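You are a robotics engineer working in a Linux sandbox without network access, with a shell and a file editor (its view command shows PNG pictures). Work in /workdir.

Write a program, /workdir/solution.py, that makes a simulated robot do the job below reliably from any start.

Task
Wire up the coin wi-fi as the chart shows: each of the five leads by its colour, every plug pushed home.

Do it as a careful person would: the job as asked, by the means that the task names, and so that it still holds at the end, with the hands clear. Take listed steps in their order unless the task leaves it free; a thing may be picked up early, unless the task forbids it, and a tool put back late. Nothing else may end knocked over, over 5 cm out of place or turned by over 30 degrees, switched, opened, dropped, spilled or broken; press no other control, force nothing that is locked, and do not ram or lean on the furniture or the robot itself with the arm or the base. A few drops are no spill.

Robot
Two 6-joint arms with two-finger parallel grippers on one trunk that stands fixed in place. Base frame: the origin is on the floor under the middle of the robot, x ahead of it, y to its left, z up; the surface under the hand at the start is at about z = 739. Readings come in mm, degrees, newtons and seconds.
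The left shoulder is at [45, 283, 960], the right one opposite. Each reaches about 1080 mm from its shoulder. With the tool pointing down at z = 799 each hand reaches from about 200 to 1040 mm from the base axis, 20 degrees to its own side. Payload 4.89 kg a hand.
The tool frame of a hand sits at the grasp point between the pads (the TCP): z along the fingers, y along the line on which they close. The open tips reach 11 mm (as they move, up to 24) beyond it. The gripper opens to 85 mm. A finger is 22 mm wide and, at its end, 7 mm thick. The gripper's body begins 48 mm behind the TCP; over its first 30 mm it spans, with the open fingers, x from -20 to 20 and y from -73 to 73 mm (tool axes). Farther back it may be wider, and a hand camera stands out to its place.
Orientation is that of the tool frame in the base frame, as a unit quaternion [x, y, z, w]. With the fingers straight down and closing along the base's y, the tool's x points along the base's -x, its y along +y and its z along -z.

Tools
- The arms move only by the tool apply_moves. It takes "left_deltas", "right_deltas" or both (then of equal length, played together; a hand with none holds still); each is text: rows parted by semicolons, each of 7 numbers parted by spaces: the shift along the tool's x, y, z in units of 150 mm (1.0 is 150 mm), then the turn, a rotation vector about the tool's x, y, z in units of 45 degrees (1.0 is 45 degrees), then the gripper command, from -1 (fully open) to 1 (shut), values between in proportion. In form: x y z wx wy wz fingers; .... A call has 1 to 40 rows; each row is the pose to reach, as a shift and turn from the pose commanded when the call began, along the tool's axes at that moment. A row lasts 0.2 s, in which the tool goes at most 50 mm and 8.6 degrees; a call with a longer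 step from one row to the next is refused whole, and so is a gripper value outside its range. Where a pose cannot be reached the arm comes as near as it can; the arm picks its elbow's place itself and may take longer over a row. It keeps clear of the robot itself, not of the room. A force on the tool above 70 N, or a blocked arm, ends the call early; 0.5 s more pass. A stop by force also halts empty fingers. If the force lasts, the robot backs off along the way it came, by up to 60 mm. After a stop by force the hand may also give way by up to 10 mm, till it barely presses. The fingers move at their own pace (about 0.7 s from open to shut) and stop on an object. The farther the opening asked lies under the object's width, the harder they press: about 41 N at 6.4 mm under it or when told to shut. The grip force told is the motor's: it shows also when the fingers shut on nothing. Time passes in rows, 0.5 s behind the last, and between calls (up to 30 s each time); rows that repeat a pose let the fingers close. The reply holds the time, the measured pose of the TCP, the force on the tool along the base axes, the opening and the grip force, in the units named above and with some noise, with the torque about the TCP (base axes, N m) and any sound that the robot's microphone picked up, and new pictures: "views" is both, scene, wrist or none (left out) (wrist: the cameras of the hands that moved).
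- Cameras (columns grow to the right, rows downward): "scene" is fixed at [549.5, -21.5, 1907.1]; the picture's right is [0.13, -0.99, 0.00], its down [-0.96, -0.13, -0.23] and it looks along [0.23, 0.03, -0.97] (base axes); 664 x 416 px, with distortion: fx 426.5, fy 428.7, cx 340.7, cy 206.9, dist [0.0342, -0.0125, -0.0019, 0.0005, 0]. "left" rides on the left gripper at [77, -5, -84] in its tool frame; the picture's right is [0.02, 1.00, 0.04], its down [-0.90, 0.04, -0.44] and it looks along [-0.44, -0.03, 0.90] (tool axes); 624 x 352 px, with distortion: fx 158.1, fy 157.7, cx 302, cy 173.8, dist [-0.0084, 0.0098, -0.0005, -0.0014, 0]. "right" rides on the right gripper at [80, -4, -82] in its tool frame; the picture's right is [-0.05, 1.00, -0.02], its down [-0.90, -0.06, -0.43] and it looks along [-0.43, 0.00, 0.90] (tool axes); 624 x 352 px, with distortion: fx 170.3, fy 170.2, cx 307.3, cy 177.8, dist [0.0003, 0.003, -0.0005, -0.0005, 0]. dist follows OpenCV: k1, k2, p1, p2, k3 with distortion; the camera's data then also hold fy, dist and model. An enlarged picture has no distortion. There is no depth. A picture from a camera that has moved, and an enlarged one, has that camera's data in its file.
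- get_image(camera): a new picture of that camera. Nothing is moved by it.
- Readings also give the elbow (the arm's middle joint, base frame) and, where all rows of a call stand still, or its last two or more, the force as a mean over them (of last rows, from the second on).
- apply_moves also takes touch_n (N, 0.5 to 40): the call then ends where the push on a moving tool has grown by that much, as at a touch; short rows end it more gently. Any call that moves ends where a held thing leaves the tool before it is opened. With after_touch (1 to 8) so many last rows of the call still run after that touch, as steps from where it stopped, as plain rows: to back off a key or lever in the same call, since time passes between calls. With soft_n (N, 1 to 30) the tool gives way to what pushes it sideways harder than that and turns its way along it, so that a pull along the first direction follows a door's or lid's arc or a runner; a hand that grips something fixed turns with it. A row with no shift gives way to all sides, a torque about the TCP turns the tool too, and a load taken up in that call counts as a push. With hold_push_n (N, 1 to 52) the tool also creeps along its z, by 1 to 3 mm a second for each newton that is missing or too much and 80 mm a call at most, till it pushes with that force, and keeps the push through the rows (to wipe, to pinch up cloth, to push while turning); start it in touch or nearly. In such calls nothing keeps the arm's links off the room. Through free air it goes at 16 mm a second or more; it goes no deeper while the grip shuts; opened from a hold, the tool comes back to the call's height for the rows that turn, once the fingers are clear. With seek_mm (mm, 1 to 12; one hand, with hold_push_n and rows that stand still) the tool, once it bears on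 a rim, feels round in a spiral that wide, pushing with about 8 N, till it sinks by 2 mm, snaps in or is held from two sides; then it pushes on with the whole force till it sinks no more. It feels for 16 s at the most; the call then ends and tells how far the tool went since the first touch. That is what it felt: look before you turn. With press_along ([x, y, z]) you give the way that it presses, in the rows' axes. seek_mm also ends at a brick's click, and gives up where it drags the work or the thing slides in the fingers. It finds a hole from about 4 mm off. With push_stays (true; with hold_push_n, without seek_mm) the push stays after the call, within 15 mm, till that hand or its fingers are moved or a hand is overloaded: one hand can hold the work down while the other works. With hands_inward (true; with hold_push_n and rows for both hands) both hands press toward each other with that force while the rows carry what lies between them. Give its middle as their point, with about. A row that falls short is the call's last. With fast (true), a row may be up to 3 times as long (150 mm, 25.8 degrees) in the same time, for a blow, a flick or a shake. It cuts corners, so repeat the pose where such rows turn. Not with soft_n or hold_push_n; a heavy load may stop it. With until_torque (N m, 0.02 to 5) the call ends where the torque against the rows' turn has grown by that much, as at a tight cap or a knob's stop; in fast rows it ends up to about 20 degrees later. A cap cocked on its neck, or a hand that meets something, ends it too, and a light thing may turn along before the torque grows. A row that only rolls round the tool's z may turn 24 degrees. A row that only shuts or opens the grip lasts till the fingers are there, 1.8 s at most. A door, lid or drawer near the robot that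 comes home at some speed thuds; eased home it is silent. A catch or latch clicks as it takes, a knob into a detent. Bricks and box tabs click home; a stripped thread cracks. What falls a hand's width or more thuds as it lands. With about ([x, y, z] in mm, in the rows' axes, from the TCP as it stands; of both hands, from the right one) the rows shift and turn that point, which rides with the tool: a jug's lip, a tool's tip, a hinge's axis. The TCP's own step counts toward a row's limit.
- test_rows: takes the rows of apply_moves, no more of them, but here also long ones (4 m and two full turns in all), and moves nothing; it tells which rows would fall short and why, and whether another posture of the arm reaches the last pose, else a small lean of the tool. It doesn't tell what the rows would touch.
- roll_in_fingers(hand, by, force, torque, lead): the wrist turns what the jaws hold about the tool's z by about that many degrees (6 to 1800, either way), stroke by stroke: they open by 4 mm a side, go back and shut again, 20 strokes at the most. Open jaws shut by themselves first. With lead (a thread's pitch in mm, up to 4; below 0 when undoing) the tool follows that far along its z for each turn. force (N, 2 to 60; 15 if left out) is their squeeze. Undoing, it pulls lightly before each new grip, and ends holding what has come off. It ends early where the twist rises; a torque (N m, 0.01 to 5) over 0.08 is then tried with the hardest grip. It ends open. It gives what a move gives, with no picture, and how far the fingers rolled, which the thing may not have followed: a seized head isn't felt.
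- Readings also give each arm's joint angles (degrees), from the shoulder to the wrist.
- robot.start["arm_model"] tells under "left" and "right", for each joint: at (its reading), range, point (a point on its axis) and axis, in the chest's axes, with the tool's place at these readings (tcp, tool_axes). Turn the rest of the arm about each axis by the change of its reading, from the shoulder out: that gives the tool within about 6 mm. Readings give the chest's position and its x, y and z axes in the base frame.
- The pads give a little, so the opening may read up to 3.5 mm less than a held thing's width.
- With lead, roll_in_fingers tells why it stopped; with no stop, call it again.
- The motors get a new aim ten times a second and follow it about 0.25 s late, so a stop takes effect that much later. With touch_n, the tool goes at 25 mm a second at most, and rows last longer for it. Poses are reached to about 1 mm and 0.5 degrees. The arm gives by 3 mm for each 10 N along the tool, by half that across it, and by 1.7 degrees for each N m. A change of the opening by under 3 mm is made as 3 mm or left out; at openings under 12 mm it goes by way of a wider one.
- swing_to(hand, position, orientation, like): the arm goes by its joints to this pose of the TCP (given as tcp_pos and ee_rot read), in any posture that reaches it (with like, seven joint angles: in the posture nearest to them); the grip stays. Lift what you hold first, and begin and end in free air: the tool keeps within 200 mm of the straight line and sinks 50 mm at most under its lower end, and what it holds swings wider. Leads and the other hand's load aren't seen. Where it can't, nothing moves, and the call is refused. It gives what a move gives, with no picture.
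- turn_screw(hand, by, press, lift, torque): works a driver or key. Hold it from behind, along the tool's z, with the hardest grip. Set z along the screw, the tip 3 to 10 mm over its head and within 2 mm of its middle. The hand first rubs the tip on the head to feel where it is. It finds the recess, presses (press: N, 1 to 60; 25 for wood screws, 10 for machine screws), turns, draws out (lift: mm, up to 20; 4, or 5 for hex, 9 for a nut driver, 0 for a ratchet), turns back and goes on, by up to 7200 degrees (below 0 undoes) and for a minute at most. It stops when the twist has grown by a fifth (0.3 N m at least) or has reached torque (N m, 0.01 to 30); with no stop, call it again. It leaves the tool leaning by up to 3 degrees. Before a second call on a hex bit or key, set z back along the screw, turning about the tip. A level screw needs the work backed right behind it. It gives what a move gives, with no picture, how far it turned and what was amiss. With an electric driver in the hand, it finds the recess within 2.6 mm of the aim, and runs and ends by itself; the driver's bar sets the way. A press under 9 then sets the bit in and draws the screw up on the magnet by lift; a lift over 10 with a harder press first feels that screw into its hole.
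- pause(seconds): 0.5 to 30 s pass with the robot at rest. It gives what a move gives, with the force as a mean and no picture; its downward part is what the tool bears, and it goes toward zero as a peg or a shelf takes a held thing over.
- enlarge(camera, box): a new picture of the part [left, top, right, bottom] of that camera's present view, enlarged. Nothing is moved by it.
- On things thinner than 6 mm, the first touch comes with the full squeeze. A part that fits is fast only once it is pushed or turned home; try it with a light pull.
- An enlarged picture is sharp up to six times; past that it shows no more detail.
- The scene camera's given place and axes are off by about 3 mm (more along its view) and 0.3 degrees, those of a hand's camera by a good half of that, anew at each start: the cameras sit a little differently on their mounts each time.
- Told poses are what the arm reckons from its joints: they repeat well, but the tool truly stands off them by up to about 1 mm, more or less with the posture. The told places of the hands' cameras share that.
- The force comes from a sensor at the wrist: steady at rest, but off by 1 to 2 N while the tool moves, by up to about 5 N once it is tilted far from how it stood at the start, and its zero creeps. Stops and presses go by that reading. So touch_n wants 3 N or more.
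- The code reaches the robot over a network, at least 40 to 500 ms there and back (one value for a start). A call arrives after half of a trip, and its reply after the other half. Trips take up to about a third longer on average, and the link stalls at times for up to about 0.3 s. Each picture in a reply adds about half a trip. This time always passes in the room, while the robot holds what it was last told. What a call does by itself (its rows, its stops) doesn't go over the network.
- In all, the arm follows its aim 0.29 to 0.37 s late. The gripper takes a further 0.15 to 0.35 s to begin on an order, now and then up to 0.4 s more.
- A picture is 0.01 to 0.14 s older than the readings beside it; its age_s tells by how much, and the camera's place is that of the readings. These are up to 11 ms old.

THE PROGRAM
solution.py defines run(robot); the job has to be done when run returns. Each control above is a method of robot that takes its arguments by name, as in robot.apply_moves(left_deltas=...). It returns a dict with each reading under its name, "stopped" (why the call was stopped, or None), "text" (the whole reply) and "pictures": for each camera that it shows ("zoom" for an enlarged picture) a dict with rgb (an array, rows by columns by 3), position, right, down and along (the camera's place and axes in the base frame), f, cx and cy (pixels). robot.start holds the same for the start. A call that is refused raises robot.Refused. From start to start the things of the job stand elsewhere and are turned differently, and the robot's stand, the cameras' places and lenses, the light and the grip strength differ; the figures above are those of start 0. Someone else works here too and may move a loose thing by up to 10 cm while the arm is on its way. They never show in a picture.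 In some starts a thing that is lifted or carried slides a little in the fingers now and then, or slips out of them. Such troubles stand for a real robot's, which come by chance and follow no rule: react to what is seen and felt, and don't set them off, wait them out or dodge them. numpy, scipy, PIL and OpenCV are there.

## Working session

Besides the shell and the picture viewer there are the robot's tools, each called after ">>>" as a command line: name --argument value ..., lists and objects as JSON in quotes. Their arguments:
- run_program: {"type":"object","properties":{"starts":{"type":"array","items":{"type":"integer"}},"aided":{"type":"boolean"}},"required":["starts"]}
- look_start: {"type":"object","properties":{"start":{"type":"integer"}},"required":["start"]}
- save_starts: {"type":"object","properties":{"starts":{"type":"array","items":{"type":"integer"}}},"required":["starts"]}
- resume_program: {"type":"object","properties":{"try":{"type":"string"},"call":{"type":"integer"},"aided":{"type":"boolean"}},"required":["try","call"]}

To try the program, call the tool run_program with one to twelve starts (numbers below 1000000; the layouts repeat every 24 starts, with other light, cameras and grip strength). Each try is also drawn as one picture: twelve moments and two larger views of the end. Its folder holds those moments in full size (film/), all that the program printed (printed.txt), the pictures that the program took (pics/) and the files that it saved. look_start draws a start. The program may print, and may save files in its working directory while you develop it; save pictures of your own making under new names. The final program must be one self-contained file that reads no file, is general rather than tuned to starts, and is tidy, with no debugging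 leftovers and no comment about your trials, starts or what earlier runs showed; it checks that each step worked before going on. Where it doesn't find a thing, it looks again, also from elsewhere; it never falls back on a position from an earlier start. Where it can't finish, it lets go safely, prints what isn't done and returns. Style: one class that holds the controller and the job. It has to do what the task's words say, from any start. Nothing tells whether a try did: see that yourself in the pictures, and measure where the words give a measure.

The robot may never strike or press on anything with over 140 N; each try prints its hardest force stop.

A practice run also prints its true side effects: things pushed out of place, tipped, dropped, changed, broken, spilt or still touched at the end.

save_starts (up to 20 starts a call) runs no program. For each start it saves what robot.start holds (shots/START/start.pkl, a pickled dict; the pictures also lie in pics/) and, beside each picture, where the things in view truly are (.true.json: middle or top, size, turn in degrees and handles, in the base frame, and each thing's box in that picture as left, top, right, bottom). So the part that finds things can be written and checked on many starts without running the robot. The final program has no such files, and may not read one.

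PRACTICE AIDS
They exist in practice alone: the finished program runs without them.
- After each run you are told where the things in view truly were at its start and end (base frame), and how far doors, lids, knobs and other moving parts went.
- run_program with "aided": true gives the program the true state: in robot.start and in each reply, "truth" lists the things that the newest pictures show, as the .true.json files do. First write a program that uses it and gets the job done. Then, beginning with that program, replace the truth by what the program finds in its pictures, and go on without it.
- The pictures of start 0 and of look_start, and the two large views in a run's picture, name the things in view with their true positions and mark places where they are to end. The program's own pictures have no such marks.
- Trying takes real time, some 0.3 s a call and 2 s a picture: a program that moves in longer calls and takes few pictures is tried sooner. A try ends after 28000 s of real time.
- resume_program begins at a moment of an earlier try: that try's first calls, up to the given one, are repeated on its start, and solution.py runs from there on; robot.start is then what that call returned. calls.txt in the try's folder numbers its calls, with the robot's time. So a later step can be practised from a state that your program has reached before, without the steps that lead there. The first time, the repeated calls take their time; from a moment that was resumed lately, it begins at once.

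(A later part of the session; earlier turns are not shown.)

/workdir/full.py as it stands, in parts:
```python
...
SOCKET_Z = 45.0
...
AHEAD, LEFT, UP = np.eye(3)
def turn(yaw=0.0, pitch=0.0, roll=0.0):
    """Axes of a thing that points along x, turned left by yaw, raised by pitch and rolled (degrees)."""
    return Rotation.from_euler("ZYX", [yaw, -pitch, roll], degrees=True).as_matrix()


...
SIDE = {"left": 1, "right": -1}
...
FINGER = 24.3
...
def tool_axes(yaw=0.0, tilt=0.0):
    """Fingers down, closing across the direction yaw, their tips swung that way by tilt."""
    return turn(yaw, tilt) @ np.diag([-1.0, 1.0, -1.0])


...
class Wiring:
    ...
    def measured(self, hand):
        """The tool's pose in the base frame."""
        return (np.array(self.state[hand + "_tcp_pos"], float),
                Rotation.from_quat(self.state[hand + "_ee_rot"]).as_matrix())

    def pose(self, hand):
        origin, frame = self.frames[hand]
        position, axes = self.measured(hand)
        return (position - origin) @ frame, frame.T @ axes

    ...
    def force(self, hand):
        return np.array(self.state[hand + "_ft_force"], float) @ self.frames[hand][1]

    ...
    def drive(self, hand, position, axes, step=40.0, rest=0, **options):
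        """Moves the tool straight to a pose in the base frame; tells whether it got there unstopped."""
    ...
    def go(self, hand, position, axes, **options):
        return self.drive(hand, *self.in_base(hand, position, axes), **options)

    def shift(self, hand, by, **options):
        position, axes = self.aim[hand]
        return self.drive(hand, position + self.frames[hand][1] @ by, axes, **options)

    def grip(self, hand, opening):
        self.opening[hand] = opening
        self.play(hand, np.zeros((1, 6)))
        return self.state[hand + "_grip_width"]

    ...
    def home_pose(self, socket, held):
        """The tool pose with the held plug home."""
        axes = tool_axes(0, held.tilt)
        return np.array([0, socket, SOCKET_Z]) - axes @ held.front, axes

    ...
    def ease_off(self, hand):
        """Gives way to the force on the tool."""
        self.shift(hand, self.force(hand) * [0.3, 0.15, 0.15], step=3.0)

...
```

View /workdir/v/a.png

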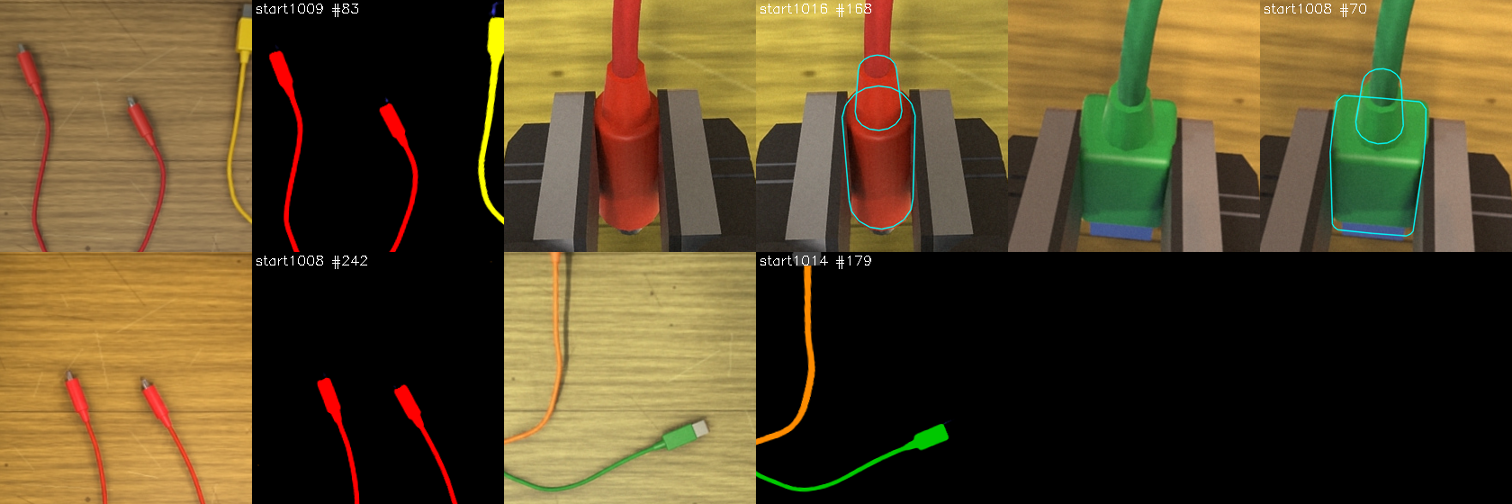

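```bash
cd /workdir && tail -1 runs/017_start1009/log.txt; tail -1 runs/017_start1016/log.txt; python t22.py '01[2345]_*' b | tail -13 | cut -c1-420; cat > exp_head.py <<'E'


class Exp(Wiring):
    def __init__(self, robot, origin, yaw):
        self.robot = robot
        self.state = {"heard": "", **robot.start}
        self.aim = {hand: self.measured(hand) for hand in SIDE}
        self.opening = {hand: 0.0 for hand in SIDE}
        self.frames = dict.fromkeys(SIDE, (np.array(origin), turn(yaw)))
        self.parked = set(); self.plugged = {}; self.tag = ""
    def play(self, hand, rows, **o):
        ok = super().play(hand, rows, **o)
        r = self.state
        p, A = self.pose(hand)
        e = Rotation.from_matrix(A @ np.diag([-1., 1, -1])).as_euler("ZYX", degrees=True) * [1, -1, 1]
        print(self.tag, *p.round(1), "|", *e[:2].round(1), "| F", *self.force(hand).round().astype(int), r[hand + '_grip_width'], r["heard"] or "", "STOP" if r["stopped"] else "")
        self.tag = ""
        return ok
    def rock(self, hand, pivot, yaw, pitch):
        o, F = self.frames[hand]
        p, A = self.aim[hand]
        R = F @ turn(yaw, pitch) @ F.T
        c = p + A @ pivot
        self.drive(hand, c + R @ (p - c), R @ A)
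    def snapped(self):
        return "snap" in str(self.state["heard"])
E
cat full.py exp_head.py > solution.py; cat >> solution.py <<E
def run(robot):
    fr = $(tail -1 runs/017_start1009/log.txt | cut -d' ' -f2-)
    w = Exp(robot, *fr["left"]); h = "left"
    front = np.array([-16.5, -0.2, 27.3])
    for _ in range(9):
        if -w.force(h)[0] > 22 or w.snapped(): break
        w.shift(h, 2.5 * AHEAD + w.force(h) * [0, 0.12, 0.15], step=1.0)
    for yaw, pitch in ((0, -4), (0, 8), (0, -4), (4, 0), (-8, 0), (4, 0)):
        if w.snapped(): return
        w.tag = f"rock {yaw} {pitch}:"
        w.rock(h, front + 6 * tool_axes(0, 18.8)[0], yaw, pitch)
    if w.snapped(): return
    w.ease_off(h)
    w.grip(h, 24)
    p, A = w.home_pose(125, Record(front=front, tilt=18.8))
    w.go(h, p - 31 * AHEAD - 2 * UP, A, step=5, touch_n=5)
    w.grip(h, 0)
    for _ in range(14):
        if -w.force(h)[0] > 56 or w.snapped(): break
        w.shift(h, 2.0 * AHEAD, step=1.0)
    w.ease_off(h); w.grip(h, 24)
E
```

```text
frames {'left': ([867.7, 56.1, 744.6], 11.74), 'right': ([869.1, 56.3, 744.6], 11.74), 'scene': ([868.6, 55.1, 744.6], 11.74)}
frames {'left': ([839.1, -293.7, 731.9], -11.86), 'right': ([837.8, -293.4, 736.3], -11.86), 'scene': ([838.4, -293.7, 734.1], -11.86)}
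24 014_start50#324 o-130 tilt12.8/18 yaw-3 dy0.3 dz-1.2 3.5/-3 3.1/3 1.9/8 1.2/14 0.6/18 -0.1/24 -3.4/19 -5.1/21 Fyz [-1.6 -0.3]
24 015_start66#36 b0 tilt25.4/25 yaw-1 dy0.3 dz-0.8 6.9/0 6.8/7 5.9/11 4.6/15 3.7/19 3.0/24 -0.8/18 Fyz [-1.1  1.1]
25 014_start45#236 r225 tilt16.5/17 yaw-0 dy0.4 dz-0.5 7.4/-0 7.3/6 6.1/10 4.9/14 4.1/20 3.0/23 2.4/25 -1.6/18 Fyz [1.6 2.3]
26 014_start50#165 r225 tilt17.2/18 yaw-0 dy0.2 dz0.0 6.7/0 5.8/4 4.5/7 3.2/13 2.5/18 1.4/22 1.1/26 -2.2/20 Fyz [0.6 1.5]
27 014_start46#377 r225 tilt15.0/18 yaw-4 dy-0.3 dz-0.5 5.0/1 4.8/6 3.7/10 2.6/13 1.8/20 1.5/23 0.4/26 0.4/27 -3.4/22 Fyz [0.4 1.7]
28 015_start53#349 r225 tilt18.0/18 yaw-4 dy0.1 dz0.0 7.0/2 6.4/5 5.3/10 4.4/15 3.1/20 2.8/23 2.5/25 2.0/28 -1.8/22 Fyz [-2.6  2.1]
29 015_start43#261 r225 tilt18.8/18 yaw-2 dy-0.4 dz-1.7 8.4/-0 8.2/5 6.8/11 5.7/14 5.5/20 4.0/25 3.9/27 3.0/29 1.4/29 -2.5/22 Fyz [ 1.2 -0.3]
31 015_start66#418 o125 tilt19.1/17 yaw-0 dy0.0 dz-1.2 7.2/-0 7.5/5 5.9/11 4.8/16 4.3/20 3.8/26 3.4/29 3.1/31 1.8/30 -2.7/22 Fyz [0.2 0.7]
31 014_start43#279 r225 tilt17.2/18 yaw-2 dy-0.2 dz-1.1 8.7/-0 8.4/6 7.1/11 5.8/15 5.5/20 4.7/23 3.9/27 3.5/29 2.8/29 1.7/31 -2.7/23 Fyz [0.4 0.7]
32 014_start47#294 r225 tilt16.5/17 yaw-2 dy-0.3 dz0.2 7.3/-0 6.2/5 5.1/9 4.5/13 3.2/19 2.8/23 1.7/26 1.7/30 0.5/32 -3.1/23 Fyz [2.2 3.3]
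158 [8, 8, 9, 9, 9, 9, 9, 9, 10, 10, 10, 10, 10, 10, 10, 10, 11, 11, 11, 11, 11, 11, 11, 11, 11, 11, 11, 11, 11, 12, 12, 12, 12, 12, 12, 12, 12, 12, 12, 12, 12, 13, 13, 13, 13, 13, 13, 13, 13, 13, 13, 13, 13, 13, 13, 13, 14, 14, 14, 14, 14, 14, 14, 14, 14, 14, 15, 15, 15, 15, 15, 15, 15, 15, 15, 15, 16, 16, 16, 16, 16, 16, 16, 16, 16, 16, 16, 17, 17, 17, 17, 17, 17, 17, 17, 17, 17, 17, 17, 17, 18, 18, 18, 18, 18, 18,
tilt err [-1, -2, 1, 0, -2, 0, -4, -2, -2, 1, -1, -1, -2, 0, 0, -2, 0, -2, -1, 0, -1, -3, 0, -2, -2, -1, -2, 0, 1, 0, 0, -2, -3, -2, -1, -2, 1, -2, 1, -2, 0, 0, 0, -3, -1, 0, 1, -1, -4, -2, 0, -2, -1, 1, 1, 0, 0, -2, -2, -1, -2, 0, 1, -2, -1, 1, -2, 1, -2, -2, -2, 0, 0, -1, 2, -1, -4, 0, 0, -2, 1, 0, 0, -1, -1, 1, -2, -2, -2, -1, -2, -2, 0, -2, -2, -2, 0, -1, 0, 0, -2, -2, 1, 0, 0, 0, -2, 0, 1, -3, -2, -1, -1, 0, 1, 
yaw [2, 2, -1, -1, -1, 3, 0, 1, -1, 2, 5, -7, 5, 2, 2, 3, 4, -1, 1, 2, -2, -4, 0, 1, 0, -5, 0, 0, 0, -2, -1, -1, -1, 0, 4, -3, 3, 1, 2, 0, -5, -3, 3, -1, 0, -1, -1, -1, 0, 1, -2, 0, 1, 3, -1, -1, 1, 3, -2, -6, 0, 4, 1, -7, 1, -3, -4, -2, -4, -3, 0, 0, 0, -2, 2, -1, -4, -4, 1, 9, 3, 2, -1, 3, 0, 0, -1, 3, -1, 0, -3, 2, -1, 1, -2, -1, 0, 1, 2, 0, -5, -9, 0, 4, 3, 1, -3, -1, -1, -5, 1, 11, 0, 3, -3, 3, -1, -1, 4, 0, 5, 
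```

>>> resume_program --try "017_start1009" --call 41

```text
start 1009: the program ran to its end; ended at 96 s after 9 calls; force stops 0; side effects: orange lead a is still touched; picture: runs/018_start1009/film.png
truly, at the start (base frame, mm): red lead middle [594.0, 431.0, 748.0]; red plug middle [700.0, 506.0, 751.0], turned -57.0 degrees; red plug middle [675.0, 402.0, 751.0], turned -51.0 degrees; yellow lead middle [663.0, 267.0, 748.0]; yellow plug middle [769.0, 327.0, 751.0], turned -84.0 degrees; yellow plug middle [763.0, 227.0, 751.0], turned -81.0 degrees; black lead middle [658.0, 87.0, 748.0]; black plug middle [740.0, 102.0, 751.0], turned -116.0 degrees; black plug middle [774.0, 60.0, 751.0], turned -86.0 degrees; orange lead middle [692.0, -60.0, 748.0]; orange plug middle [755.0, 34.0, 751.0], turned -52.0 degrees; orange plug middle [793.0, -33.0, 751.0], turned -62.0 degrees; green lead middle [667.0, -156.0, 749.0]; green plug middle [778.0, -183.0, 751.0], turned -107.0 degrees; green plug middle [729.0, -239.0, 751.0], turned -118.0 degrees
truly, at the end (base frame, mm): red lead middle [594.0, 431.0, 748.0]; red plug middle [700.0, 506.0, 751.0], turned -57.0 degrees; red plug middle [675.0, 402.0, 751.0], turned -51.0 degrees; yellow lead middle [663.0, 267.0, 748.0]; yellow plug middle [769.0, 327.0, 751.0], turned -84.0 degrees; yellow plug middle [763.0, 227.0, 751.0], turned -81.0 degrees; black lead middle [658.0, 87.0, 748.0]; black plug middle [740.0, 102.0, 751.0], turned -116.0 degrees; black plug middle [774.0, 60.0, 751.0], turned -85.0 degrees; orange lead middle [722.0, 95.0, 760.0]; orange plug middle [830.0, 176.0, 789.0], turned -79.0 degrees; orange plug middle [797.0, -16.0, 751.0], turned -132.0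 degrees; green lead middle [668.0, -155.0, 748.0]; green plug middle [778.0, -183.0, 751.0], turned -107.0 degrees; green plug middle [729.0, -239.0, 751.0], turned -118.0 degrees; wiring chart middle [1063.0, 364.0, 922.0], turned -85.0 degrees
 -31.1 125.1 64.9 | 0.0 18.7 | F -3 2 0 12.1  
 -30.3 125.0 65.1 | 0.0 18.6 | F -7 2 -1 12.1  
 -28.7 125.2 64.9 | 0.0 18.4 | F -11 3 0 12.1  
 -28.2 125.4 64.7 | 0.0 18.0 | F -16 1 0 12.1  
 -27.8 125.4 64.2 | -0.1 17.8 | F -21 2 0 12.1  
 -26.9 125.1 63.9 | -0.1 17.3 | F -27 2 0 12.1  
rock 0 -4: -22.6 125.4 65.1 | -0.3 13.5 | F -18 1 0 12.1  
rock 0 8: -24.7 125.1 63.6 | -0.1 21.5 | F -16 0 2 12.1  
rock 0 -4: -22.4 125.3 65.4 | -0.2 18.1 | F -15 0 0 12.1 snap
```

```bash
cd /workdir && cat full.py exp_head.py > solution.py; cat >> solution.py <<E
def run(robot):
    fr = $(tail -1 runs/017_start1016/log.txt | cut -d' ' -f2-)
    w = Exp(robot, *fr["left"]); h = "left"
    front = np.array([-16.6, -0.1, 28.0]); socket = 225
    for _ in range(9):
        if -w.force(h)[0] > 22 or w.snapped(): break
        w.shift(h, 2.5 * AHEAD + w.force(h) * [0, 0.12, 0.15], step=1.0)
    w.ease_off(h)
    w.grip(h, 24)
    A = tool_axes(0, 18.8)
    corner = np.array([-11, 0, FINGER - 3])
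    w.go(h, np.array([-28.5 - 6.5, socket, SOCKET_Z]) - A @ corner, A, step=5, touch_n=5)
    w.grip(h, 0)
    for _ in range(14):
        if -w.force(h)[0] > 46 or w.snapped(): break
        w.shift(h, 2.5 * AHEAD, step=1.0)
    w.ease_off(h); w.grip(h, 24)
    p, A = w.home_pose(socket, Record(front=front, tilt=18.8))
    w.go(h, p - 5 * AHEAD, A, step=5, touch_n=5)
    w.grip(h, 0)
    for _ in range(9):
        if -w.force(h)[0] > 20 or w.snapped(): break
        w.shift(h, 2.5 * AHEAD + w.force(h) * [0, 0.12, 0.15], step=1.0)
    for yaw, pitch in ((0, -4), (0, 8), (0, -4), (4, 0), (-8, 0), (4, 0)):
        w.tag = f"rock {yaw} {pitch}:"
        w.rock(h, front + 10 * tool_axes(0, 18.8)[0], yaw, pitch)
    w.ease_off(h)
    for _ in range(8):
        w.shift(h, -2.5 * AHEAD, step=1.0)
        if w.state["heard"]: break
E
```

```text
(no output)
```

>>> resume_program --try "017_start1016" --call 172

```text
start 1016: the program ran to its end; ended at 402 s after 38 calls; force stops 0; side effects: red lead b is still touched; picture: runs/019_start1016/film.png
truly, at the start (base frame, mm): red lead middle [757.0, 152.0, 736.0]; red plug middle [836.0, 205.0, 739.0], turned -102.0 degrees; red plug middle [877.0, 121.0, 739.0], turned -81.0 degrees; yellow lead middle [715.0, 34.0, 736.0]; yellow plug middle [813.0, 26.0, 739.0], turned -152.0 degrees; yellow plug middle [753.0, -102.0, 739.0], turned -152.0 degrees; black lead middle [623.0, -210.0, 738.0]; black plug middle [735.0, -167.0, 739.0], turned -114.0 degrees; black plug middle [706.0, -302.0, 740.0], turned -107.0 degrees; orange lead middle [685.0, -276.0, 736.0]; orange plug middle [796.0, -270.0, 739.0], turned -92.0 degrees; orange plug middle [768.0, -327.0, 739.0], turned -88.0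 degrees; green lead middle [550.0, -408.0, 736.0]; green plug middle [651.0, -363.0, 739.0], turned -84.0 degrees; green plug middle [655.0, -461.0, 739.0], turned -93.0 degrees
truly, at the end (base frame, mm): red lead middle [754.0, 41.0, 748.0]; red plug middle [824.0, 183.0, 740.0], turned -48.0 degrees; red plug middle [849.0, -65.0, 776.0], turned -103.0 degrees; yellow lead middle [749.0, -4.0, 747.0]; yellow plug middle [892.0, 12.0, 778.0], turned -102.0 degrees; yellow plug middle [769.0, -122.0, 739.0], turned -135.0 degrees; black lead middle [727.0, -144.0, 747.0]; black plug middle [862.0, -120.0, 778.0], turned -102.0 degrees; black plug middle [749.0, -273.0, 740.0], turned -144.0 degrees; orange lead middle [754.0, -278.0, 755.0]; orange plug middle [852.0, -169.0, 778.0], turned -102.0 degrees; orange plug middle [800.0, -418.0, 778.0], turned -103.0 degrees; green lead middle [550.0, -408.0, 736.0]; green plug middle [651.0, -363.0, 739.0], turned -84.0 degrees; green plug middle [655.0, -461.0, 739.0], turned -93.0 degrees; wiring chart middle [1129.0, -167.0, 911.0], turned -107.0 degrees
 -32.5 224.8 65.9 | -0.2 18.7 | F -7 0 1 12.0  
 -31.4 224.8 65.9 | -0.1 18.5 | F -11 0 2 12.0  
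 -30.1 224.8 66.4 | -0.0 18.2 | F -16 2 2 12.0  
 -29.0 224.8 65.4 | -0.0 17.8 | F -21 2 2 12.0  
 -28.5 224.8 65.2 | -0.0 17.3 | F -26 2 1 12.0  
 -28.9 225.0 64.9 | -0.1 18.4 | F -1 -3 -4 12.0  
 -28.9 225.0 65.0 | -0.1 18.4 | F 0 0 0 24.3  
 -53.0 225.2 62.1 | -0.1 18.8 | F 0 0 0 24.3  
 -53.1 225.2 63.3 | 0.4 18.9 | F -2 -1 3 3.3  
 -52.5 225.1 62.2 | 0.4 18.5 | F -8 1 3 3.3  
 -51.5 224.8 62.0 | 0.3 18.2 | F -12 1 3 3.3  
 -50.6 224.9 61.6 | 0.3 18.0 | F -17 0 4 3.6  
 -49.7 224.8 61.1 | 0.1 17.5 | F -26 1 3 3.6  
 -49.5 224.6 60.9 | 0.2 17.1 | F -33 2 4 3.6  
 -49.0 224.2 60.0 | 0.1 16.7 | F -39 3 3 3.6  
 -48.7 223.9 59.1 | 0.2 16.3 | F -46 4 2 3.6  
 -51.0 225.1 60.9 | 0.1 18.3 | F -7 -2 0 2.7  
 -52.1 224.8 60.9 | 0.0 18.3 | F 0 -1 1 24.0  
 -29.4 225.4 66.3 | 0.1 18.3 | F -1 -1 0 24.0  
 -29.1 225.3 66.3 | 0.1 18.9 | F 0 0 1 12.0  
 -29.0 225.2 66.3 | -0.0 18.4 | F -8 1 2 12.0  
 -28.8 225.2 66.6 | -0.0 18.0 | F -15 2 3 12.0  
 -28.6 224.8 65.9 | -0.2 17.7 | F -21 2 2 12.0  
rock 0 -4: -26.5 224.1 67.1 | 0.3 13.3 | F -20 0 0 12.0  
rock 0 8: -28.6 224.1 63.2 | 0.1 21.3 | F -16 0 1 11.7  
rock 0 -4: -27.3 224.5 64.7 | -0.1 17.5 | F -18 -1 0 11.7  
rock 4 0: -27.0 222.7 64.6 | 3.8 17.4 | F -16 0 0 12.0  
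rock -8 0: -26.9 226.4 64.7 | -3.8 17.7 | F -17 -1 1 11.7  
rock 4 0: -27.1 224.7 64.7 | -0.3 17.5 | F -16 0 0 12.0  
 -27.4 224.9 64.8 | -0.0 18.5 | F -1 -3 0 12.0  
 -28.0 225.0 67.0 | 0.1 19.0 | F 4 -3 0 12.0  
 -28.3 225.1 67.3 | 0.1 19.2 | F 9 -3 0 12.0  
 -34.0 225.6 66.6 | 0.2 18.8 | F 0 0 1 12.0  
 -36.5 225.4 66.3 | 0.2 18.8 | F 0 0 0 12.0  
 -39.5 225.6 66.8 | 0.2 18.8 | F 0 -1 0 12.0  
 -41.8 225.6 66.8 | 0.2 18.8 | F 0 -1 0 12.0  
 -44.4 225.4 66.4 | 0.2 18.8 | F 0 -1 0 12.0  
 -47.0 225.6 66.7 | 0.2 18.8 | F 0 -1 0 12.0
```

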